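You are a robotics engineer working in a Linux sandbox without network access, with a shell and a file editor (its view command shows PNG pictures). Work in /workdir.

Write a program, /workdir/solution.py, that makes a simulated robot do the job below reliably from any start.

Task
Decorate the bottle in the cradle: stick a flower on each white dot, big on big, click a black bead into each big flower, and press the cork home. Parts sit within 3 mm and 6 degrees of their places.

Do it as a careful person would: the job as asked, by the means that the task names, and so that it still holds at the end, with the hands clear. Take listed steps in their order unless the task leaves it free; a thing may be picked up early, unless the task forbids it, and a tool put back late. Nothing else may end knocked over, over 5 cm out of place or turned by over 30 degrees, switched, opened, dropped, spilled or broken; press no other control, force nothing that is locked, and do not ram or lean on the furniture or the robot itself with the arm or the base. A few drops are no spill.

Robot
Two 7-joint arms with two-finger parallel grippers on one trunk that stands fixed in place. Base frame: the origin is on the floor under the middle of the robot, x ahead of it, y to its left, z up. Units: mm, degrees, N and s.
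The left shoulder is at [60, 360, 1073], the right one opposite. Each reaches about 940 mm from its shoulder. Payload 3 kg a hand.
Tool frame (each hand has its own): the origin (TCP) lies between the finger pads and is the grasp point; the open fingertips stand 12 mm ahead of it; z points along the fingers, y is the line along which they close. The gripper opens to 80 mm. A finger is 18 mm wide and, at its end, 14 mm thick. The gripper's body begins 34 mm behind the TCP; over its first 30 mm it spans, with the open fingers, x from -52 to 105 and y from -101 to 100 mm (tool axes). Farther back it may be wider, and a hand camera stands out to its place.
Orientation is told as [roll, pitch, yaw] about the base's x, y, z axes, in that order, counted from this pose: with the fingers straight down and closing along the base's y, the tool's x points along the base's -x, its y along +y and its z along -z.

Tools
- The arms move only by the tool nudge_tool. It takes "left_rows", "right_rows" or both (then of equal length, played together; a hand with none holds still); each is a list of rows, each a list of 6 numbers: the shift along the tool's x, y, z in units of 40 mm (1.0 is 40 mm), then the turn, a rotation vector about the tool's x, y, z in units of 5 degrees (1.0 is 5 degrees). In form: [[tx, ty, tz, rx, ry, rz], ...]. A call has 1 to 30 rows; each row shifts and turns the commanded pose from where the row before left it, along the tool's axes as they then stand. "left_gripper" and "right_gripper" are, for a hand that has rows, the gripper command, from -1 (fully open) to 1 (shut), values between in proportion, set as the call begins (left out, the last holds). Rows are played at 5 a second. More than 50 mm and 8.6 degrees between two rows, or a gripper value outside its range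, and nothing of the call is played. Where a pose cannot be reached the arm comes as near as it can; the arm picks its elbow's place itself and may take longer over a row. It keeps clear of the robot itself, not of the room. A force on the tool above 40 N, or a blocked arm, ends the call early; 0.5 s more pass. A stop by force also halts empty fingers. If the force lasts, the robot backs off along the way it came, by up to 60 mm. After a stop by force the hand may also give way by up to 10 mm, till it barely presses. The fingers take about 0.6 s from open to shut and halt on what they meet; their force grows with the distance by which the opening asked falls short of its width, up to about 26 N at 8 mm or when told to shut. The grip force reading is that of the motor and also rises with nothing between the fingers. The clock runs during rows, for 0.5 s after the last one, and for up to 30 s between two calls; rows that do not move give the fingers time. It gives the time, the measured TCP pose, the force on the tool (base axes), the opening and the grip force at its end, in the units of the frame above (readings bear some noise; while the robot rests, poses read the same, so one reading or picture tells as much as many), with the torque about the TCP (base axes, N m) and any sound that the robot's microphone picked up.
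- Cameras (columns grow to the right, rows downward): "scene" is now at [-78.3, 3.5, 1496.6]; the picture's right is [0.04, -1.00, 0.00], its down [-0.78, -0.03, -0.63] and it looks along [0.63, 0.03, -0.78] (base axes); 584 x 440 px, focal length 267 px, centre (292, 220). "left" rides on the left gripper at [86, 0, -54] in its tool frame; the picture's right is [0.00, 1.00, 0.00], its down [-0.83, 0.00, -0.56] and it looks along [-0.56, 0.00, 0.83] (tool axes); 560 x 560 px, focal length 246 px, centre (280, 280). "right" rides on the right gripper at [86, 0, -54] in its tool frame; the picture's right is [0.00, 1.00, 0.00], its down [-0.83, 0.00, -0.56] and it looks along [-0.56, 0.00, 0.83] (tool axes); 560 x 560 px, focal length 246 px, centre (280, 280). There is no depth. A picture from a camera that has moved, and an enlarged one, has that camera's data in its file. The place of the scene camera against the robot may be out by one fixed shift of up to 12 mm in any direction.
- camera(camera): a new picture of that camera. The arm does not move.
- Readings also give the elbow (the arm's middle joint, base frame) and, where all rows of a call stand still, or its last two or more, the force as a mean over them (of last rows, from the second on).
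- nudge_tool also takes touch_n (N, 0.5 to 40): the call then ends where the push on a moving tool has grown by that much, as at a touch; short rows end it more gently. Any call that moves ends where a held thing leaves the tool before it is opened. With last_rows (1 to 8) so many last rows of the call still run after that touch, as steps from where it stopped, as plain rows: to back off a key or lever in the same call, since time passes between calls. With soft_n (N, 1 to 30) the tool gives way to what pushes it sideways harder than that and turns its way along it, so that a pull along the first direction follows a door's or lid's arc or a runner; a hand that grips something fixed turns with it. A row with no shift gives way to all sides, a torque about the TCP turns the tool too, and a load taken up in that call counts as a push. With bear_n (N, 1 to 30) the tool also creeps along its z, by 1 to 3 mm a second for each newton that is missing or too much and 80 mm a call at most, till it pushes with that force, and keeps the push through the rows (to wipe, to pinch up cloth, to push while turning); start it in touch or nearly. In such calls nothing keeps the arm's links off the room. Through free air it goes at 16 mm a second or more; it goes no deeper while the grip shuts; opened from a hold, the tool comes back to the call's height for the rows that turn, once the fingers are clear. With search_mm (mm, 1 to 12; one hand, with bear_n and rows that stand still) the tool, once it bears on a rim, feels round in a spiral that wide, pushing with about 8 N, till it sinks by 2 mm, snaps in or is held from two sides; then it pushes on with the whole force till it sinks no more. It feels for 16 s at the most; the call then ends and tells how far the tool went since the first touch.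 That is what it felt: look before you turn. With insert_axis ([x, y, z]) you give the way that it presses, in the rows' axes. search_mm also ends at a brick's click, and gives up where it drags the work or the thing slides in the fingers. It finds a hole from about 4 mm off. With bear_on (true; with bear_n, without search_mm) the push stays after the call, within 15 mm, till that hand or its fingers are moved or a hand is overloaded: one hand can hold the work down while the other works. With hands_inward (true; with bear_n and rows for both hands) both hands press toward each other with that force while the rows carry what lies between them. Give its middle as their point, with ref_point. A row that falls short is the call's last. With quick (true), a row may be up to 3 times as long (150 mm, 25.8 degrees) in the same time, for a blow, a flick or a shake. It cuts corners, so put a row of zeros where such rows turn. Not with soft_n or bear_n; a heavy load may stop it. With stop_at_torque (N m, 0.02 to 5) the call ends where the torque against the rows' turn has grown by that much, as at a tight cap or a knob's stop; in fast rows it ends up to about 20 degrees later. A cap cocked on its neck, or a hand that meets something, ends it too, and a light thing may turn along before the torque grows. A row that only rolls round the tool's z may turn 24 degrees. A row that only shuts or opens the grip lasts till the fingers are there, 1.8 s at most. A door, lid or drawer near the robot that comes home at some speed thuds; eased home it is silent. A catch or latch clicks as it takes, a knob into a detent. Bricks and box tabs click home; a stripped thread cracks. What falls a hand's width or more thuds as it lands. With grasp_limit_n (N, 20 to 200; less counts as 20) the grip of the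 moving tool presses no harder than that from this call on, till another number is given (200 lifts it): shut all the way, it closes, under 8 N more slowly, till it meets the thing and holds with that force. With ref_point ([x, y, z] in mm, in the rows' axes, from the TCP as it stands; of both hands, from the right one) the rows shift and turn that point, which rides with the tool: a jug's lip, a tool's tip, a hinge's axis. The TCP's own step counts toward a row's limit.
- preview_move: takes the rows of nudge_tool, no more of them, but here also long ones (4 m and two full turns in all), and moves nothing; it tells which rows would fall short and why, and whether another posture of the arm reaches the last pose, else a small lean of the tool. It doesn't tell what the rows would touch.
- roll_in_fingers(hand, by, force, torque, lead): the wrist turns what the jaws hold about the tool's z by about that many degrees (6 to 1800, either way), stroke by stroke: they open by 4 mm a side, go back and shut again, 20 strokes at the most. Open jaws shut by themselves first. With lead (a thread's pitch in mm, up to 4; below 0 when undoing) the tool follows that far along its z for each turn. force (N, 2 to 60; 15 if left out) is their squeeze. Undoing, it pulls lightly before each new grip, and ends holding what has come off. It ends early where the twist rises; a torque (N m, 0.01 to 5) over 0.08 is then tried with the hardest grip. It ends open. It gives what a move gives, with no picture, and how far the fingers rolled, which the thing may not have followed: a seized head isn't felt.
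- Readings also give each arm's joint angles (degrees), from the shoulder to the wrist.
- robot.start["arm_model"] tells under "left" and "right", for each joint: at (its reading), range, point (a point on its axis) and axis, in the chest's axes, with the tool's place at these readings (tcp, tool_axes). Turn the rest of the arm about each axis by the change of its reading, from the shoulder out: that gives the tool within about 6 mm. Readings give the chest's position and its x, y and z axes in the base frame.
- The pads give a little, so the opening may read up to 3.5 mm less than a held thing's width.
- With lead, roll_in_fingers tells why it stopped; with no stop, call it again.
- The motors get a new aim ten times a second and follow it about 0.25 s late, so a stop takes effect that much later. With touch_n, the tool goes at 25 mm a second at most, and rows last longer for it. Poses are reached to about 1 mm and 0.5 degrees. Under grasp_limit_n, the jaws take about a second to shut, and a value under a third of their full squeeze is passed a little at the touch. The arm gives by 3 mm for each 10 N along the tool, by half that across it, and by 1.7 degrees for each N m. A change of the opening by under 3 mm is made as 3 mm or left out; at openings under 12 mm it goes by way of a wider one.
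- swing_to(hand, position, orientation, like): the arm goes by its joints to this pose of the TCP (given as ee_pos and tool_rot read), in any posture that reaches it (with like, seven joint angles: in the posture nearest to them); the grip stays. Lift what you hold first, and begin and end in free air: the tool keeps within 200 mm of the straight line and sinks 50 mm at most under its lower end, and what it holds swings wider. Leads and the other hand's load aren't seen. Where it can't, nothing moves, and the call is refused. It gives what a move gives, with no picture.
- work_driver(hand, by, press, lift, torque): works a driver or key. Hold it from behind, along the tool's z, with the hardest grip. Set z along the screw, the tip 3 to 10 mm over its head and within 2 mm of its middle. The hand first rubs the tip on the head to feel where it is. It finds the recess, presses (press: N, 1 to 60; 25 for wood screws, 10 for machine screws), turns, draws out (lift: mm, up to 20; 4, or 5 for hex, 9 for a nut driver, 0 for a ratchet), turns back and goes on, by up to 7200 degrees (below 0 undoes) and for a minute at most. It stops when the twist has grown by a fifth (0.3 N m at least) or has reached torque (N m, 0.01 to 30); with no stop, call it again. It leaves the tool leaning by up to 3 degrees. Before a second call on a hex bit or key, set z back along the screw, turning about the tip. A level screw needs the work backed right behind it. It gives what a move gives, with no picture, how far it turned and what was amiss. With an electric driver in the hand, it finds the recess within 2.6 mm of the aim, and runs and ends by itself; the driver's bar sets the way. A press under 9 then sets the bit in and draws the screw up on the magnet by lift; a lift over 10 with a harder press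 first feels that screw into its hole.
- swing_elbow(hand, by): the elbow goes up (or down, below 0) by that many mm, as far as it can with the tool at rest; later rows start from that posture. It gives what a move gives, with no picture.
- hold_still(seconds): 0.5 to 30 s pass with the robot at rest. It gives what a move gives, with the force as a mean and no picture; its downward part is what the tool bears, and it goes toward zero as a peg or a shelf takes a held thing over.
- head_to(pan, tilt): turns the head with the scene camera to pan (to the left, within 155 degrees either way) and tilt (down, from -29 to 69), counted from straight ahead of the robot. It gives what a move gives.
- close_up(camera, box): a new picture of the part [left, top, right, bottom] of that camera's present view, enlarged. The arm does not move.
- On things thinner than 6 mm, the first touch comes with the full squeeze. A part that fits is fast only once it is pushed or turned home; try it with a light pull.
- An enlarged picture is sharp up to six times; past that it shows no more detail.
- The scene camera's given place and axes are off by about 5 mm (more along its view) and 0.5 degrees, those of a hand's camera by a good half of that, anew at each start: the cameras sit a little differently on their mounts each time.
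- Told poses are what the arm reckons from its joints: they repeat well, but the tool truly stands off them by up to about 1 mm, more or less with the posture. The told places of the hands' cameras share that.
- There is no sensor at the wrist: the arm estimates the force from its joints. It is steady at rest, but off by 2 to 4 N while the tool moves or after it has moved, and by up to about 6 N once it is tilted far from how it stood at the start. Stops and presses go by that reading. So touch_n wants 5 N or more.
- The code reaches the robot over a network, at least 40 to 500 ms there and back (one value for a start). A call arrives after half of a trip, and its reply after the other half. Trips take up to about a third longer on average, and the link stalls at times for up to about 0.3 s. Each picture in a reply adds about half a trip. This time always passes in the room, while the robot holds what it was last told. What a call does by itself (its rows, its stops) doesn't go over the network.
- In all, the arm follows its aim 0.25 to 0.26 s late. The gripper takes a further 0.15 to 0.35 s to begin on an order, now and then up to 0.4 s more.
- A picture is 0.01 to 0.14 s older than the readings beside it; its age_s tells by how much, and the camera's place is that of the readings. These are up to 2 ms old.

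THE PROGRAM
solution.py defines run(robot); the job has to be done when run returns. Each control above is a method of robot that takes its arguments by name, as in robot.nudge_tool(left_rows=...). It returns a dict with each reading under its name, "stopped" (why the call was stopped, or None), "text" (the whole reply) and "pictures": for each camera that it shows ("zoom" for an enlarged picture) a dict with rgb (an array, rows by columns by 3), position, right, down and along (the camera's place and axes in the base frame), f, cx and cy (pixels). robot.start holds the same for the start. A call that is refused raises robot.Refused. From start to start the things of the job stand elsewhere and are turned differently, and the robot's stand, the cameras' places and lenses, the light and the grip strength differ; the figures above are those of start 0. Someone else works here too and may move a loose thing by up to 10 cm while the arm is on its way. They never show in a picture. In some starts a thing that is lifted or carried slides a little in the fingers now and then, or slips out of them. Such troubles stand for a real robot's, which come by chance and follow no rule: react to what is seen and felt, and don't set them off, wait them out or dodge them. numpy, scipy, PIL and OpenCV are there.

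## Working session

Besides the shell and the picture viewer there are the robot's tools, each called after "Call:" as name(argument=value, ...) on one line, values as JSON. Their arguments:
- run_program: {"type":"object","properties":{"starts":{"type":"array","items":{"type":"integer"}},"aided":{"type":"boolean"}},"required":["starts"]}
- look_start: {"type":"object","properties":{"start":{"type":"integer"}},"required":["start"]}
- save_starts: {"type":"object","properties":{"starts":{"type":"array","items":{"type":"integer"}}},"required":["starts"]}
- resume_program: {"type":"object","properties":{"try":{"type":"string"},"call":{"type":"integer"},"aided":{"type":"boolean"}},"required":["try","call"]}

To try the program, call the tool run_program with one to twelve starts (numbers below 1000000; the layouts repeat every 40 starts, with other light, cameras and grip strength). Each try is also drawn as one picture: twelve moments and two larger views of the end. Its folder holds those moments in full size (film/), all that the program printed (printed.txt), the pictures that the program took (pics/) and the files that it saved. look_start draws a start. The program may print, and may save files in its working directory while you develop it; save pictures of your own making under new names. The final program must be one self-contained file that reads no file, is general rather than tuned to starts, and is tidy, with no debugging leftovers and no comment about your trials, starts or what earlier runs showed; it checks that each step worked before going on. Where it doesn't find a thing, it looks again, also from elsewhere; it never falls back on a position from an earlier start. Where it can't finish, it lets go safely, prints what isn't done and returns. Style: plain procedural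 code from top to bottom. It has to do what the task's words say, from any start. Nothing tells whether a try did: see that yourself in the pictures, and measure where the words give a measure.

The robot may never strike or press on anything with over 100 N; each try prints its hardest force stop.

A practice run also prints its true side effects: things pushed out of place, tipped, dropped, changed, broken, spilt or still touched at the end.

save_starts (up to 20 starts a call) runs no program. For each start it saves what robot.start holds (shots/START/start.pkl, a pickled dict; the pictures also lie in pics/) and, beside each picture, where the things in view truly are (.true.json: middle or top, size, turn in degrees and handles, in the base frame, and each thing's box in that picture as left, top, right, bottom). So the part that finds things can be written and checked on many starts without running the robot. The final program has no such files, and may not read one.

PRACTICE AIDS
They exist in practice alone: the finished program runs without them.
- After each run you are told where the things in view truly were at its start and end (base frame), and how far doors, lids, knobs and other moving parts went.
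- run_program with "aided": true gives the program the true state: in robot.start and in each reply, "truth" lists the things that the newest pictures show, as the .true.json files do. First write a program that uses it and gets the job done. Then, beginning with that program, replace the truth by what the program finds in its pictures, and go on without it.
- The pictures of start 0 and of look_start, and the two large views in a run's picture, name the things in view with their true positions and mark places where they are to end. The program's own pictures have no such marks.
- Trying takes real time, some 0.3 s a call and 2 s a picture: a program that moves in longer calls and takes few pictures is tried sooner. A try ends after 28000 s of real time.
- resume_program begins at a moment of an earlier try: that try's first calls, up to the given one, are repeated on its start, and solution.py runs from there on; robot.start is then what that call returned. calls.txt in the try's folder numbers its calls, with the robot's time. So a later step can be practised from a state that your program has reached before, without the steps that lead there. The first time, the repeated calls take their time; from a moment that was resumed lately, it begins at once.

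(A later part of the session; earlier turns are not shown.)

```bash
cd /workdir; cat src/a_*.py src/b_*.py
```

```text
"""Decorate the bottle in the cradle: flowers on the dots, beads in the big flowers, cork home.

Units are mm, degrees, N and s. A tool pose is [x, y, z, roll, pitch, yaw] in the base frame,
with the yaw counted on past half a turn, as the wrist winds up. The bench frame has its origin
in the middle of the bottle, u from the neck to the bottom, v to the back of the table, z up.
"""
import cv2
import numpy as np
from scipy.linalg import block_diag
from scipy.optimize import least_squares
from scipy.spatial.transform import Rotation

HANDS = ("left", "right")
UP = np.array([0.0, 0.0, 1.0])
STILL = [0.0] * 6
FINGERS_DOWN = np.diag([-1.0, 1.0, -1.0])
SHOULDERS = {"left": np.array([60, 360, 1073]), "right": np.array([60, -360, 1073])}
PARKED = {"left": [330, 480, 1130, 0, 0, 0], "right": [330, -480, 1130, 0, 0, 0]}

# The hand, in the tool frame.
CAMERA_PLACE = np.array([86.0, 0.0, -54.0])
CAMERA_SIGHT = np.array([-0.562, 0.0, 0.827])
PAD_NOTCHES = np.array([[8.75, 0.0, 3.4], [0.0, 0.0, -5.35]])
PAD_HALF_WIDTH = 9.0
FINGERTIP = 12.0
FINGER_THICKNESS = 14.0

# The work, in the bench frame. An obstacle is a column: u from, u to, v from, v to, how far
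# it reaches out beyond that, and its top.
BOTTLE_TOP = 22.0
BOARD_TOP = -22.0
TABLE_TOP = -31.0
MOUTH = -102.5
TABLE = [-2000, 2000, -2000, 2000, 0, TABLE_TOP]
BOARD = [-272, 328, -150, 90, 0, BOARD_TOP]
SHEET = [155, 305, -105, 45, 0, BOARD_TOP + 1.5]
RACK = [-242, -112, -120, -90, 0, -14]
BOTTLE = [[-25, 73, -22, 22, 30, 15], [-25, 75, -22, 22, 24, BOTTLE_TOP],
          [-92, -55, -19, 19, 0, 19], [MOUTH, -92, -14, 14, 0, 15]]
CRADLE = [-18, 82, -65, 65, 0, -6]
END_STOP = [103, 118, -40, 40, 0, 2]
GROUND = [TABLE, BOARD, SHEET, RACK, CRADLE, END_STOP] + BOTTLE
CORK_REST = [-236, -203, -16, 25, 0, -17]
CLUTTER = [[100, 460, 140, 900, 0, 135], [-400, 900, 225, 900, 0, 45], [-345, -95, 285, 900, 0, 280],
           [570, 900, 90, 900, 0, 100], [-900, -380, 120, 900, 0, 230]]
FIXTURES = GROUND + [CORK_REST] + CLUTTER
WORK_AREA = [[-310, 530, -178, 130, 0, 0], [-310, 100, 130, 190, 0, 0]]
PLAN_U, PLAN_V = np.meshgrid(np.arange(-36, 94, 0.4), np.arange(-37, 37, 0.4))

FAMILY = {"big": "flower", "small": "flower", "bead": "bead", "cork": "cork"}
NAMES = {"big": "big flower", "small": "small flower", "bead": "bead", "cork": "cork"}
# How far below its origin a part bears on its seat, and how far short of it the grip may leave it.
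SHOULDER = {"big": 4.5, "small": 4.5, "bead": 3.9, "cork": 9.5}
MAY_STOP_SHORT = {"big": 0.1, "small": 0.1, "bead": 3.2, "cork": 6.0}
# Half the length and half the width of the patch where a pad touches a part.
CONTACT = {"big": (3.3, 5), "small": (3.3, 3.2), "bead": (3.3, 1.5), "cork": (7, 4)}
SURE = 1.3

state = {}


class Trouble(Exception):
    """A step did not work out."""


# ---------------------------------------------------------------- geometry

def unit(vector):
    return vector / np.linalg.norm(vector, axis=-1, keepdims=True)


def turn(rotation_vector):
    """Rotation matrix of a rotation vector in degrees."""
    return Rotation.from_rotvec(rotation_vector, degrees=True).as_matrix()


def angle_between(a, b):
    return np.degrees(np.arccos(np.clip(unit(a) @ unit(b), -1, 1)))


def cheapest(costs, count):
    """The places of the lowest costs, leaving out the infinite ones."""
    return [k for k in np.argsort(costs)[:count] if np.isfinite(costs[k])]


def axes_of(poses):
    """Tool axes, as columns, of one pose or of a list of poses."""
    angles = np.asarray(poses, float)[..., 3:]
    return Rotation.from_euler("xyz", angles, degrees=True).as_matrix() @ FINGERS_DOWN


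def angles_of(axes):
    """Roll, pitch and yaw of tool axes."""
    turned = axes @ FINGERS_DOWN
    return np.degrees(np.stack([np.arctan2(turned[..., 2, 1], turned[..., 2, 2]),
                                -np.arcsin(turned[..., 2, 0].clip(-1, 1)),
                                np.arctan2(turned[..., 1, 0], turned[..., 0, 0])], -1))


def pose_with(point, in_tool, roll, pitch, yaw):
    """The pose with these angles that brings a point of the tool frame to a point in the room."""
    pose = np.array([0, 0, 0, roll, pitch, yaw], float)
    pose[:3] = point - axes_of(pose) @ in_tool
    return pose


def shifted(pose, shift):
    return np.asarray(pose, float) + np.r_[shift, 0, 0, 0]


def to_bench(points):
    return (points - state["bench"]["centre"]) @ state["bench"]["axes"]


def from_bench(points):
    return np.asarray(points, float) @ state["bench"]["axes"].T + state["bench"]["centre"]


def path_through(poses, step, swing):
    """Poses along straight legs, at most `step` mm and `swing` degrees apart."""
    path = [np.asarray(poses[0], float)]
    for goal in poses[1:]:
        leg = goal - path[-1]
        count = np.ceil(max(np.linalg.norm(leg[:3]) / step, np.linalg.norm(leg[3:]) / swing))
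        path += list(np.linspace(path[-1], goal, int(count) + 1)[1:])


# ---------------------------------------------------------------- reach and clearance

def arm_chain(hand, joints):
    """Joint points, joint axes, TCP and tool axes for rows of joint angles."""
    start = state["robot"].start
    model = start["arm_model"][hand]
    axes = np.tile(np.array(start["chest axes"]).T, (len(joints), 1, 1))
    origin = np.tile(start["chest position"], (len(joints), 1))
    points, lines = [], []
    for k, (point, axis) in enumerate(zip(model["point"], model["axis"])):
        points.append(axes @ point + origin)
        lines.append(axes @ axis)
        axes = axes @ turn(np.outer(joints[:, k] - model["at"][k], axis))
        origin = points[-1] - axes @ point
    tool_axes = Rotation.from_matrix(np.array(model["tool_axes"]).T).as_matrix()
    return np.stack(points, 1), np.stack(lines, 1), axes @ model["tcp"] + origin, axes @ tool_axes


def strain(hand, poses):
    """How awkward each pose is for the arm: near 0 when easy, infinite when out of reach."""
    start = state["robot"].start
    model = start["arm_model"][hand]
    low, high = np.array(model["range"]).T
    low[3] = 38
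    middle, half = (low + high) / 2, (high - low) / 2
    first = np.r_[start[hand + "_ee_pos"], start[hand + "_tool_rot"]]
    joints = np.tile(model["at"], (len(poses), 1))
    for share in np.r_[np.linspace(0.05, 1, 20), np.ones(12)]:
        aim = first + share * (poses - first)
        points, lines, tcp, axes = arm_chain(hand, joints)
        twist = Rotation.from_matrix(axes_of(aim) @ axes.transpose(0, 2, 1)).as_rotvec()
        error = np.c_[(aim[:, :3] - tcp) / 300, twist]
        slopes = np.concatenate([np.cross(lines, tcp[:, None] - points) / 300, lines], 2)
        inverse = slopes @ np.linalg.inv(slopes.transpose(0, 2, 1) @ slopes + 1e-3 * np.eye(6))
        relax = -0.25 * ((joints - middle) / half) ** 9
        error_left = error - np.einsum("njk,nj->nk", slopes, relax)
        change = np.degrees(relax + np.einsum("njk,nk->nj", inverse, error_left))
        joints = np.clip(joints + np.clip(change, -25, 25), low, high)
    slack = np.minimum(joints - low, high - joints).min(1)
    wrist = to_bench(points[:, 4])[:, None]
    fine = (np.abs(error).max(1) < 0.01) & (slack > 6) & (gap_to(wrist, FIXTURES)[:, 0] > 70)
    return np.where(fine, 12 / slack.clip(1), np.inf)


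def block(xs, ys, zs, radius):
    """Balls (x, y, z, radius) on a grid."""
    return np.stack(np.meshgrid(xs, ys, zs, [radius]), -1).reshape(-1, 4)


def fingertips(opening):
    """The ends of the fingers as balls without a radius, in the tool frame."""
    across = np.outer([-1, 1], opening / 2 + np.linspace(0, FINGER_THICKNESS, 3)).ravel()
    return block(np.linspace(-1, 1, 5) * PAD_HALF_WIDTH, across, [FINGERTIP, 4, -4], 0)


def hand_balls(opening):
    """The hand as balls in the tool frame."""
    roots = np.outer([-1, 1], opening / 2 + np.array([8, 21])).ravel()
    across = np.linspace(-96, 96, 17)
    return np.vstack([
        fingertips(opening),
        block([-6, 6], roots, [-20, -29], 8),
        block([-13, 0, 13], across, [-41], 11),
        block([-22, 22], across, [-56, -74, -92], 14),
        block([-47, -35], [-14, 0, 14], [-53, -69, -85], 13),
        block([95], [0], [-68], 26),
        block([50, 70], [0], [-80], 19),
        block([0], [0], [-135, -175, -215], 60),
        block([50], [50], [-135], 38)])


def gap_beside(points, column):
    """Level distance from points of the bench frame to a column, below 0 within it."""
    u0, u1, v0, v1, beyond, _ = column
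    u = np.maximum(u0 - points[..., 0], points[..., 0] - u1)
    v = np.maximum(v0 - points[..., 1], points[..., 1] - v1)
    return np.hypot(u.clip(0), v.clip(0)) + np.maximum(u, v).clip(max=0) - beyond


def gap_to(points, columns):
    """Distance from points of the bench frame to the nearest column, below 0 inside one."""
    nearest = np.full(points.shape[:-1], np.inf)
    for column in columns:
        beside, above = gap_beside(points, column), points[..., 2] - column[5]
        gap = np.hypot(beside.clip(0), above.clip(0)) + np.maximum(beside, above).clip(max=0)
        nearest = np.minimum(nearest, gap)
    return nearest


def ground_under(points, columns, margin=0):
    """The highest top of the columns that lie under points of the bench frame."""
    return np.max([np.where(gap_beside(points, column) <= margin, column[5], -np.inf)
                   for column in columns], 0)


def screened(points, eye):
    """Which points the bottle, its cradle or the board hide from an eye."""
    sights = unit(eye - points)[..., None, :] * np.array([3, 7, 12, 18, 25, 33, 45, 60])[:, None]
    return gap_to(to_bench(points[..., None, :] + sights), GROUND[1:]).min(-1) < -1.2


def carried(poses, points):
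    """Points of the tool frame in the room, for each pose."""
    poses = np.asarray(poses)
    return points @ np.swapaxes(axes_of(poses), -1, -2) + poses[..., None, :3]


def clearance(poses, opening, columns):
    """The least gap between the hand and the columns, for each pose."""
    balls = hand_balls(opening)
    return (gap_to(to_bench(carried(poses, balls[:, :3])), columns) - balls[:, 3]).min(1)


def fitted():
    """The parts that are in their seats."""
    return [seat["part"] for seat in state["seats"] if seat["part"]]


def obstacles(but=None):
    """The fixtures and a round column for every known part, but for the one named.

    A part that was only sighted, not measured, gets a margin.
    """
    columns = list(FIXTURES)
    for part in state["loose"] + fitted():
        if part is not but and part["sure"] > SURE:
            points, margin = to_bench(points_of(part)), 0 if "match" in part else 8
            u, v, _ = (points.min(0) + points.max(0)) / 2
            radius = np.hypot(*(points[:, :2] - [u, v]).T).max()
            columns.append([u, u, v, v, radius + margin, points[:, 2].max() + 2 * margin])
    return columns


# ---------------------------------------------------------------- moving

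def note(reply, hand=None, yaw_near=0.0):
    """Keep the readings of a reply."""
    for side in HANDS:
        arm = state[side]
        pose = np.r_[reply[side + "_ee_pos"], reply[side + "_tool_rot"]]
        near = yaw_near if side == hand else arm["pose"][5]
        pose[5] += 360 * round((near - pose[5]) / 360)
        arm["pose"] = pose
        arm["opening"] = reply[side + "_opening"]
        arm["force"] = np.array(reply[side + "_wrist_force"])
    sounds = str(reply.get("heard"))
    if "snap" in sounds or "pop" in sounds:
        state["snapped"] = sounds.rfind("snap") > sounds.rfind("pop")


def rows_along(path):
    axes = axes_of(path)
    shifts = np.einsum("nji,nj->ni", axes[:-1], np.diff(path[:, :3], axis=0))
    turns = Rotation.from_matrix(axes[:-1].transpose(0, 2, 1) @ axes[1:]).as_rotvec(degrees=True)
    return np.c_[shifts / 40, turns / 5].tolist()


def play(hand, rows, yaw_near=None, opening=None, **options):
    """One call of nudge_tool. Tells why it stopped early, or None."""
    if opening is not None:
        options[hand + "_gripper"] = float(np.clip(1 - opening / 40, -1, 1))
    reply = state["robot"].nudge_tool(**{hand + "_rows": rows}, **options)
    note(reply, hand, state[hand]["pose"][5] if yaw_near is None else yaw_near)
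    heard(reply)  # DEV
    return reply["stopped"]


def go(hand, poses, step=40, **options):
    """Move through the poses along straight legs. Tells why it stopped early, or None."""
    path = path_through([state[hand]["pose"]] + list(poses), step, 8)
    for first in range(0, len(path) - 1, 28):
        piece = path[first:first + 29]
        piece[0] = state[hand]["pose"] if first == 0 else piece[0]
        rest = [STILL] * 2 if first + 29 >= len(path) else []
        stopped = play(hand, rows_along(piece) + rest, piece[:, 5].mean(), **options)
        if stopped:
            return stopped
    return None


def set_opening(hand, opening):
    play(hand, [STILL] * 4, opening=opening)


def in_reach(hand, poses):
    """Ask the robot whether it can follow these legs from where it stands."""
    path = path_through([state[hand]["pose"]] + list(poses), 150, 25)
    if len(path) > 31:
        path = path_through([state[hand]["pose"]] + list(poses), 400, 60)
    try:
        reply = state["robot"].preview_move(**{hand + "_rows": rows_along(path)})
    except state["robot"].Refused:
        return False
    WHY.append(' '.join(reply["text"].split())[:260])  # DEV
    return "every row is in reach" in reply["text"]


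def route(hand, goal, opening, drawn_in):
    """Legs to a pose, as low over the obstacles as is safe, or None.

    On the way the hand is drawn in toward its shoulder by so many mm, where it turns freely;
    a hand that holds a part stays over the table.
    """
    start, columns = state[hand]["pose"], obstacles()
    ends = clearance(np.array([start, goal]), opening, columns).min()
    for level in (-100, 20, 55, 80, 110, 150, 210, 280):
        legs = [shifted(pose, UP * max(0, from_bench(UP * level)[2] - pose[2]))
                for pose in (start, goal)]
        if drawn_in:
            ways = [shifted(pose, drawn_in * unit((SHOULDERS[hand] - pose[:3]) * [1, 1, 0]))
                    for pose in legs]
            if state[hand]["held"]:
                ways = [np.r_[from_bench(np.maximum(to_bench(way[:3]), [-260, -135, -99])), way[3:]]
                        for way in ways]
            legs[1:1] = ways
        if clearance(path_through(legs, 12, 6), opening, columns).min() > 14:
            whole = path_through([start] + legs + [goal], 12, 6)
            if clearance(whole, opening, columns).min() > min(ends, 3) - 1:
                return legs + [goal]
    return None


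def move(hand, poses, **options):
    """Move through the poses, where nothing should stop the hand."""
    stopped = go(hand, poses, **options)
    if stopped:
        raise Trouble(f"the {hand} arm was stopped: {stopped}")


def travel(hand, goal, opening=None, then=()):
    """Go to a pose over the obstacles, if it and the poses after it can be reached."""
    arm = state[hand]
    for drawn_in in (0, 90, 200, -100):
        legs = route(hand, goal, max(arm["opening"], opening or 0), drawn_in)
        WHY[:] = ['no route']  # DEV
        if legs and in_reach(hand, legs + list(then)):
            move(hand, legs, opening=opening)
            if np.abs(goal - arm["pose"]).max() > 1.5:
                move(hand, [goal])
            if np.abs(goal - arm["pose"]).max() >= 3: print('    x missed', (goal - arm["pose"]).round(1))  # DEV
            return np.abs(goal - arm["pose"]).max() < 3
        print('    x', hand, drawn_in, arm["pose"].round().astype(int), goal.round().astype(int), WHY[-1])  # DEV
    return False


def effort(hand, poses):
    """A cost for the way from where the hand stands to each pose."""
    change = poses - state[hand]["pose"]
    return np.linalg.norm(change[:, :3], axis=1) / 600 + np.linalg.norm(change[:, 3:], axis=1) / 200


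def park(hand):
    """Take the hand up and back to its own side, out of the other one's way."""
    goal = np.array(PARKED[hand], float)
    for _ in range(3):
        pose = state[hand]["pose"]
        if np.abs(goal - pose).max() < 10:
            return
        raised = shifted(pose, UP * np.clip(980 - pose[2], 0, 120))
        inward = np.r_[450, pose[1], max(raised[2], 1050), 0, 0, pose[5] / 2]
        ways = [[raised, inward, goal], [raised, goal], [inward, goal], [goal]]
        way = next((way for way in ways if in_reach(hand, way)), ways[0])
        go(hand, way)
    if np.abs(goal - state[hand]["pose"]).max() > 10:
        raise Trouble(f"the {hand} arm did not get out of the way")


def other_hand(hand):
    return HANDS[1 - HANDS.index(hand)]


def follow(bottle):
    """Carry the seats and the parts in them along to where the bottle now lies."""
    old, state["bottle"] = state["bottle"], bottle
    change = bottle["axes"] @ old["axes"].T
    for thing in state["seats"] + fitted():
        thing["centre"] = bottle["centre"] + change @ (thing["centre"] - old["centre"])
        thing["axes"] = change @ thing["axes"]


def make_room_for(hand):
    """Park the other hand, and go by this one's own measure of the bench."""
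    park(other_hand(hand))
    state["busy"] = hand
    own = state[hand].get("bench", state["bench"])
    follow(dict(state["bottle"], centre=state["bottle"]["centre"] + own["centre"] - state["bench"]["centre"]))
    state["bench"] = own
```

```bash
cd /workdir; cat src/j_*.py
```

```text
# ---------------------------------------------------------------- the steps of the job

def inward_of(seat):
    """The level way from a seat to the bottle's middle line; nothing for a seat near that line."""
    across = state["bottle"]["axes"][:, 1]
    aside = (seat["centre"] - state["bottle"]["centre"]) @ across
    return -across * np.sign(aside) * (abs(aside) > 15)


def dot_in(view, seat):
    """The middle of a seat's dot as a view shows it."""
    dot, radius, seen = find_circle(view, smooth_colours(view)[0], painted_spot(seat), seat["radius"], 4)
    print('   dot', (dot - seat["centre"]).round(1), round(radius, 1), round(seen, 2))  # DEV
    if seen < 0.5 or abs(radius - seat["radius"]) > 1:
        raise Trouble("the dot is not where it was")
    return np.r_[dot[:2], seat["centre"][2]]


def set_flower(seat):
    """Lay a flower on its dot, a hair toward the flat of the bottle."""
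    hand = fetch(seat)
    arm = state[hand]
    pose = bring(hand, seat)
    dot = dot_in(close_up(hand, seat["centre"], 20), seat)
    place = dot + 0.7 * inward_of(seat)
    pose = seated(hand, dict(seat, centre=place), pose)
    aim = place + UP * SHOULDER[seat["kind"]]
    for lift in (8, 8, 0):
        move(hand, [shifted(pose, UP * 20), shifted(pose, UP * 9)], step=8)
        move(hand, [shifted(pose, UP * 4)], step=3)
        creep(hand, shifted(pose, -4 * UP), 6)
        check_grip(hand)
        flower = in_room(arm["held"], arm["pose"])
        flower["centre"][2] = aim[2]
        view = close_up(hand, aim, 20)
        dump('contact', view, part=flower, aim=aim)  # DEV
        flower = fit_part(flower, [view], (2, 2, 0.1, 1, 1, 5))
        miss = (flower["centre"] - aim) * [1, 1, 0]
        log('contact', flower, off=(arm["pose"] - pose).round(1), miss=miss.round(1))  # DEV
        if np.linalg.norm(miss) < 1 or not lift:
            break
        pose = shifted(pose, (arm["pose"][:3] - pose[:3]) * [1, 1, 0] - miss)
        rise(hand, lift)
    let_go(hand)
    state["last seen"] = aim
    flower = fit_part(flower, [close_up(hand, aim, 22)], (3, 3, 0.1, 1, 1, 10))
    log('released', flower, miss=(flower["centre"] - aim).round(1))  # DEV
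    if flower["match"] > 0.45:
        seat["part"] = dict(flower, centre=flower["centre"] + seat["centre"] - dot)
        if bead_in(seat):
            bead_in(seat)["centre"][:2] = seat["part"]["centre"][:2]
    if not seat["part"] or gap_between(seat["part"], seat) > 2.4:
        raise Trouble("the flower did not stay on the middle of its dot")


def set_bead(seat):
    """Stand a bead in the hole of a big flower."""
    hand = fetch(seat)
    arm = state[hand]
    for _ in range(3):
        pose = bring(hand, seat)
        view = close_up(hand, seat["centre"], 20)
        flower = fit_part(seat["under"]["part"], [view], (3, 3, 0.1, 0.5, 0.5, 5))
        top = flower["centre"] + UP * SHOULDER["big"]
        hole, radius, seen = find_circle(view, -smooth_colours(view)[1], top, 2.8, 1.2)
        log('hole', flower, off=(hole - top).round(2), r=round(radius, 2), seen=seen)  # DEV
        if seen < 0.6 or abs(radius - 2.8) > 0.7:
            raise Trouble("the hole of the flower is not where it was")
        pose = seated(hand, dict(seat, centre=hole), pose)
        move(hand, [shifted(pose, UP * 22), shifted(pose, UP * 13)], step=8)
        move(hand, [shifted(pose, UP * 7)], step=3)
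        creep(hand, pose, 6)
        check_grip(hand)
        bead = in_room(arm["held"], arm["pose"])
        height = bead["centre"][2] - SHOULDER["bead"] - hole[2]
        print('   in', (arm["pose"] - pose).round(1), pose.round(), 'height %.1f' % height)  # DEV
        dump('beadin', close_up(hand, hole, 20), held=arm["held"], hole=hole); truth('bead', hole)  # DEV
        if height < 4.6:
            let_go(hand)
            middle = seat["under"]["part"]["centre"] + UP * (SHOULDER["big"] + SHOULDER["bead"] + 1)
            seat["part"] = dict(bead, centre=middle, axes=np.eye(3), sunk=True)
            return
        rise(hand, 15)
    raise Trouble("the stem of the bead did not find the hole")


def set_cork(seat):
    """Put the cork into the neck and push it in, while the other hand backs the cradle."""
    hand = fetch(seat)
    arm, outward = state[hand], seat["axes"][:, 2]
    pose = bring(hand, seat)
    close_up(hand, seat["centre"], 30)  # DEV
    brace(other_hand(hand))
    look_at_held(hand)
    pose = seated(hand, seat, pose)
    move(hand, [shifted(pose, outward * 24), shifted(pose, outward * 19)], step=3)
    arm["idle force"] = arm["force"]
    home = shifted(pose, -outward * state["slid"])
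    creep(hand, shifted(home, outward * 7), 10)
    print('   in', state["slid"], ((arm["pose"] - home)[:3] @ state["bench"]["axes"]).round(1), arm["force"])  # DEV
    state["slid"] = 0
    close_up(hand, seat["centre"], 40); truth('cork', seat["centre"])  # DEV
    if (arm["pose"] - home)[:3] @ outward > 11:
        move(hand, [shifted(pose, outward * 24)], step=5)
        raise Trouble("the cork did not find the neck")
    bear(hand, -outward, 30, 30)
    bear(hand, -outward, 11, 15)
    close_up(hand, seat["centre"], 40); truth('cork', seat["centre"]); truth('bottle', seat["centre"])  # DEV
    cork = in_room(arm["held"], arm["pose"])
    follow(dict(state["bottle"], centre=state["bottle"]["centre"] + (home - pose)[:3]))
    seat["part"] = dict(cork, centre=seat["centre"] + outward * SHOULDER["cork"], sunk=True)
    let_go(hand, 14)
    seat["home"] = state["snapped"]


def top_of(part):
    return part["centre"] + part["axes"][:, 2] * SHAPES[part["kind"]][0][:, 2].max()


def bead_in(seat):
    return next((other["part"] for other in state["seats"] if other.get("under") is seat), None)


def press_flower(hand, seat):
    """Press a flower onto its dot. At the rounded edge of the bottle, press on its inner side."""
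    part, inward = bead_in(seat) or seat["part"], inward_of(seat)
    point = top_of(part) + 3.5 * inward * (part is seat["part"])
    force, slope = [(18, 0.13), (18, 0.18), (22, 0.13)][(seat["tries"] - 1) % 3]
    return press(hand, point, -UP, force, 2.5, part, slope * inward) is not None


def lie_of(hand, seat):
    """Look, from where the hand stands, how the bottle lies and how far a flower is off its dot."""
    view = close_up(hand, seat["centre"], 60)
    follow(by_its_paint(state["bottle"], view))
    flower = fit_part(seat["part"], [close_up(hand, seat["part"]["centre"], 22)], (3, 3, 0.1, 0.5, 0.5, 10))
    dump('lie', view, bottle=state["bottle"], seats=state["seats"]); PAINT.append(state["bottle"]["match"])  # DEV
    if flower["match"] < 0.35:
        raise Trouble("the flower is not where it was")
    seat["part"] = flower
    return flower["centre"] - seat["centre"]


def try_flower(hand, seat):
    """Nudge a flower from the side: a loose one slides, one that sticks takes the bottle along."""
    arm = state[hand]
    for pose, way in nudgings(hand, seat["part"]):
        if travel(hand, shifted(pose, UP * 16), 0, [pose, shifted(pose, 6 * way)]):
            break
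    else:
        return False
    move(hand, [shifted(pose, UP * 8)], step=4)
    if creep(hand, pose, 6):
        raise Trouble("the fingers did not get down beside the flower")
    before, flower, bottle, idle = lie_of(hand, seat), seat["part"], state["bottle"], arm["force"]
    seen = flower
    for push in np.arange(2.4, 9, 0.6):
        move(hand, [shifted(pose, push * way)], step=1)
        seen = fit_part(seen, [close_up(hand, seen["centre"], 22)], (3, 3, 0.1, 0.5, 0.5, 10))
        if (seen["centre"] - flower["centre"]) @ way > 1 or (idle - arm["force"]) @ way > 7:
            break
    else:
        raise Trouble("the fingers did not meet the flower")
    felt = (idle - arm["force"]) @ way  # DEV
    move(hand, [pose], step=2)
    slip = (lie_of(hand, seat) - before) @ way
    state["slid"] += (bottle["centre"] - state["bottle"]["centre"]) @ bottle["axes"][:, 0]
    seat.update(home=slip < 0.55, lie=None)
    say('%s v%.0f try%d %s %s p%.0f way %s push %.1f f %.1f slip %.2f from %s slid %.1f paint %.2f' % (seat["kind"], to_bench(seat["centre"])[1], seat["tries"], hand[0], 'STUCK' if seat["home"] else 'loose', pose[4], (way @ bottle["axes"])[:2].round(1), push, felt, slip, (before @ bottle["axes"])[:2].round(1), state["slid"], min(PAINT[-2:])))  # DEV
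    rise(hand, 16)
    return True


def press_home(hand, seat):
    """Press a bead or the cork till it snaps in, or has shown that it goes no deeper."""
    part, outward = dict(seat["part"], axes=seat["axes"]), seat["axes"][:, 2]
    if part["kind"] == "cork":
        brace(other_hand(hand))
    force = 30 if seat["tries"] < 3 else 34
    depth = press(hand, top_of(part), -outward, force, 0.5, seat["part"], 0.1 * inward_of(seat))
    if depth is None:
        return False
    print('   pressed %.1f' % depth, state["snapped"])  # DEV
    seat["home"] = state["snapped"] or (seat["tries"] > 2 and depth > -1.5)
    return True


def with_either_hand(step, seat):
    """Do a step with the hand that is at work or, where that cannot reach, with the other."""
    for hand in sorted(seat["hands"], key=lambda side: side != state["busy"]):
        make_room_for(hand)
        if step(hand, seat):
            return
    raise Trouble(f"no hand can reach the {NAMES[seat['kind']]} in its place")


# ---------------------------------------------------------------- the job

def look_down():
    """A view of the bottle from above, and the bottle as its outline shows it."""
    hands = sorted(state["hands"], key=lambda side: side != state["busy"])
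    for _ in range(2):
        middle = state["bottle"]["centre"]
        if not any(face(hand, middle + UP * BOTTLE_TOP, 230) for hand in hands):
            raise Trouble("no hand can get a view of the bottle")
        view = close_up(state["busy"], middle, 150)
        fits = [fit_shape(state["bottle"], [outline_of(view, patch)], (50, 50, 0.01))
                for patch in blue_patches(view, 3000)[:2]]
        bottle = min(fits, key=lambda fit: fit["misfit"], default=None)
        if bottle and bottle["misfit"] < 2:
            return view, bottle
        park(state["busy"])
        rough = find_bottle()
        follow(dict(rough, centre=np.r_[rough["centre"][:2], middle[2]]))
    raise Trouble("the bottle was lost from sight")


def check_seat(seat, view):
    """See whether a seat's part is still there, and still as it should be."""
    part = fit_part(seat["part"], [view], (3, 3, 0.1, 0.5, 0.5, 5))
    lie = ((part["centre"] - seat["centre"]) @ state["bottle"]["axes"])[:2]
    log(' seat', part, off=lie.round(1))  # DEV
    seat["part"] = part
    if part["match"] < 0.3:
        seat.update(part=None, home=False)
    elif seat["kind"] == "cork":
        seat["home"] &= -lie[0] < SHOULDER["cork"] + 0.5
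    elif seat["kind"] != "bead":
        if seat["lie"] is None:
            seat["lie"] = lie
        if np.linalg.norm(lie - seat["lie"]) > 1 and seat["home"]: say('shifted %s %s' % (seat["kind"], (lie - seat["lie"]).round(1)))  # DEV
        seat["home"] &= np.linalg.norm(lie - seat["lie"]) < 1
        if np.linalg.norm(lie) > 2.4:
            say('off %s %s' % (seat["kind"], lie.round(1)))  # DEV
            seat.update(part=None, home=False)
            state["loose"].append(part)


def check_work():
    """Look at the bottle from above: where it lies now, and which parts are in place."""
    view, bottle = look_down()
    follow(bottle)
    follow(by_its_paint(bottle, view))
    bottle = state["bottle"]
    dump('check', view, bottle=bottle, seats=state["seats"])  # DEV
    print('  check p%d' % NP[0], to_bench(bottle["centre"]).round(1), 'yaw %.1f misfit %.2f paint %.2f' % (np.degrees(np.arctan2(*(state["bench"]["axes"].T @ bottle["axes"])[1::-1, 0])), bottle["misfit"], bottle["match"])); truth('bottle', bottle["centre"])  # DEV
    cradle = bottle["centre"] + state["slid"] * bottle["axes"][:, 0]
    turned = angle_between(bottle["axes"][:, 0], state["bench"]["axes"][:, 0]) > 5
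    if turned or np.linalg.norm(to_bench(cradle)[:2]) > 5:
        shift, axes = (cradle - state["bench"]["centre"]) * [1, 1, 0], (bottle if turned else state["bench"])["axes"]
        for hand in state["hands"]:
            state[hand]["bench"] = dict(bottle, centre=state[hand]["bench"]["centre"] + shift, axes=axes)
        state["bench"] = state[state["busy"]]["bench"]
    for seat in state["seats"]:
        if seat["part"]:
            check_seat(seat, view)


def attempt(step, *things):
    """Do a step. Tells whether it worked out, and prints what went wrong if not."""
    try:
        step(*things)
    except (Trouble, state["robot"].Refused, ValueError, cv2.error) as trouble:
        print(trouble)
        say('! %s: %s' % (step.__name__, str(trouble)[:90])); isinstance(trouble, Trouble) or __import__('traceback').print_exc(file=open('out.txt', 'a'))  # DEV
        return False
    return True


def put_aside(hand):
    check_grip(hand)
    rise(hand)
    lay_down(hand)


def free_hand(hand):
    """Lay down what a hand still holds, and lift it off the work."""
    arm = state[hand]
    if arm["held"]:
        attempt(put_aside, hand)
    if arm["held"]:
        creep(hand, shifted(arm["pose"], -UP * 150), 6)
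        state["last seen"] = arm["pose"][:3]
        let_go(hand)
    elif to_bench(arm["pose"][:3])[2] < 60:
        go(hand, [shifted(arm["pose"], UP * 30)], step=10)


def free_hands():
    for hand in sorted(HANDS, key=lambda side: bool(state[side]["held"])):
        attempt(free_hand, hand)


def list_seats():
    """The places that take a part, in the order of the job; the flowers from the neck on."""
    hands = state["hands"]
    dots = max((state[hand]["dots"] for hand in hands), key=len)
    flowers = [{"kind": "big" if dot["radius"] > 8.5 else "small", "radius": dot["radius"], "hands": hands,
                "centre": np.r_[dot["centre"][:2], from_bench(UP * BOTTLE_TOP)[2]], "axes": np.eye(3)}
               for dot in sorted(dots, key=lambda dot: to_bench(dot["centre"])[0])]
    beads = [{"kind": "bead", "under": seat, "hands": hands, "axes": np.eye(3),
              "centre": seat["centre"] + UP * 2 * SHOULDER["big"]} for seat in flowers if seat["kind"] == "big"]
    beads.sort(key=lambda seat: -to_bench(seat["centre"])[1])
    cork = {"kind": "cork", "hands": [nearest_hand(from_bench([MOUTH - 300, 0, 0]))],
            "centre": from_bench([MOUTH, 0, 0]), "axes": state["bench"]["axes"] @ turn([0, -90, 0])}
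    seats = flowers + beads + [cork]
    for seat in seats:
        seat.update(part=None, home=False, lie=None, tries=0, tried=[])
    return seats


def prepare():
    """Find the bottle, calibrate the hands' cameras on it, note its paint, look over the bench."""
    for hand in HANDS:
        park(hand)
    state["bench"] = state["bottle"] = find_bottle()
    state["hands"] = [hand for hand in HANDS if calibrate(hand) or calibrate(hand)]
    if not state["hands"]:
        raise Trouble("the bottle could not be measured")
    state["seats"] = list_seats()
    view, bottle = look_down()
    follow(bottle)
    state["paint"] = paint_plan(view, bottle)[0]
    for seat in state["seats"]:
        if FAMILY[seat["kind"]] == "flower":
            seat["centre"] = dot_in(view, seat)
    survey([-40], 150, 330)
    print('loose', [(p['kind'], to_bench(p['centre'])[:2].round().tolist()) for p in state['loose'] if p['sure'] > SURE])  # DEV


def next_seat():
    for seat in state["seats"]:
        if not seat["home"] and seat["tries"] < 8 and seat.get("under", {"home": True})["home"]:
            return seat
    return None


def fill(seat):
    """One try at getting a part into a seat and fast there."""
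    print('SEAT', seat['kind'], to_bench(seat['centre']).round(), 'try', seat['tries'], 't', round(time.time() - T0))  # DEV
    family = FAMILY[seat["kind"]]
    seat["tries"] += 1
    state.update({"tried": seat["tried"], "snapped": False, "last seen": None})
    if not seat["part"]:
        {"flower": set_flower, "bead": set_bead, "cork": set_cork}[family](seat)
    if family == "flower":
        with_either_hand(press_flower, seat)
        with_either_hand(try_flower, seat)
    elif not seat["home"]:
        with_either_hand(press_home, seat)


def run(robot):
    state.clear()
    state.update(robot=robot, loose=[], seats=[], snapped=False, slid=0)
    for hand in HANDS:
        state[hand] = {"pose": np.zeros(6), "mount": np.zeros(9), "held": None}
    note(robot.start)

    ready = attempt(prepare) or attempt(prepare)
    while ready and (seat := next_seat()):
        worked = attempt(fill, seat)
        free_hands()
        attempt(check_work)
        if not worked and state["last seen"] is not None:
            attempt(look_over, nearest_hand(state["last seen"]), state["last seen"], 125, 280)
    for hand in HANDS:
        attempt(park, hand)

    undone = [NAMES[seat["kind"]] for seat in state["seats"] if not seat["home"]]
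    if not ready:
        print("Not done: nothing was put on the bottle.")
    elif undone:
        print("Not done: " + ", ".join(undone) + ".")
    else:
        print("Done: every part is in its place.")
```

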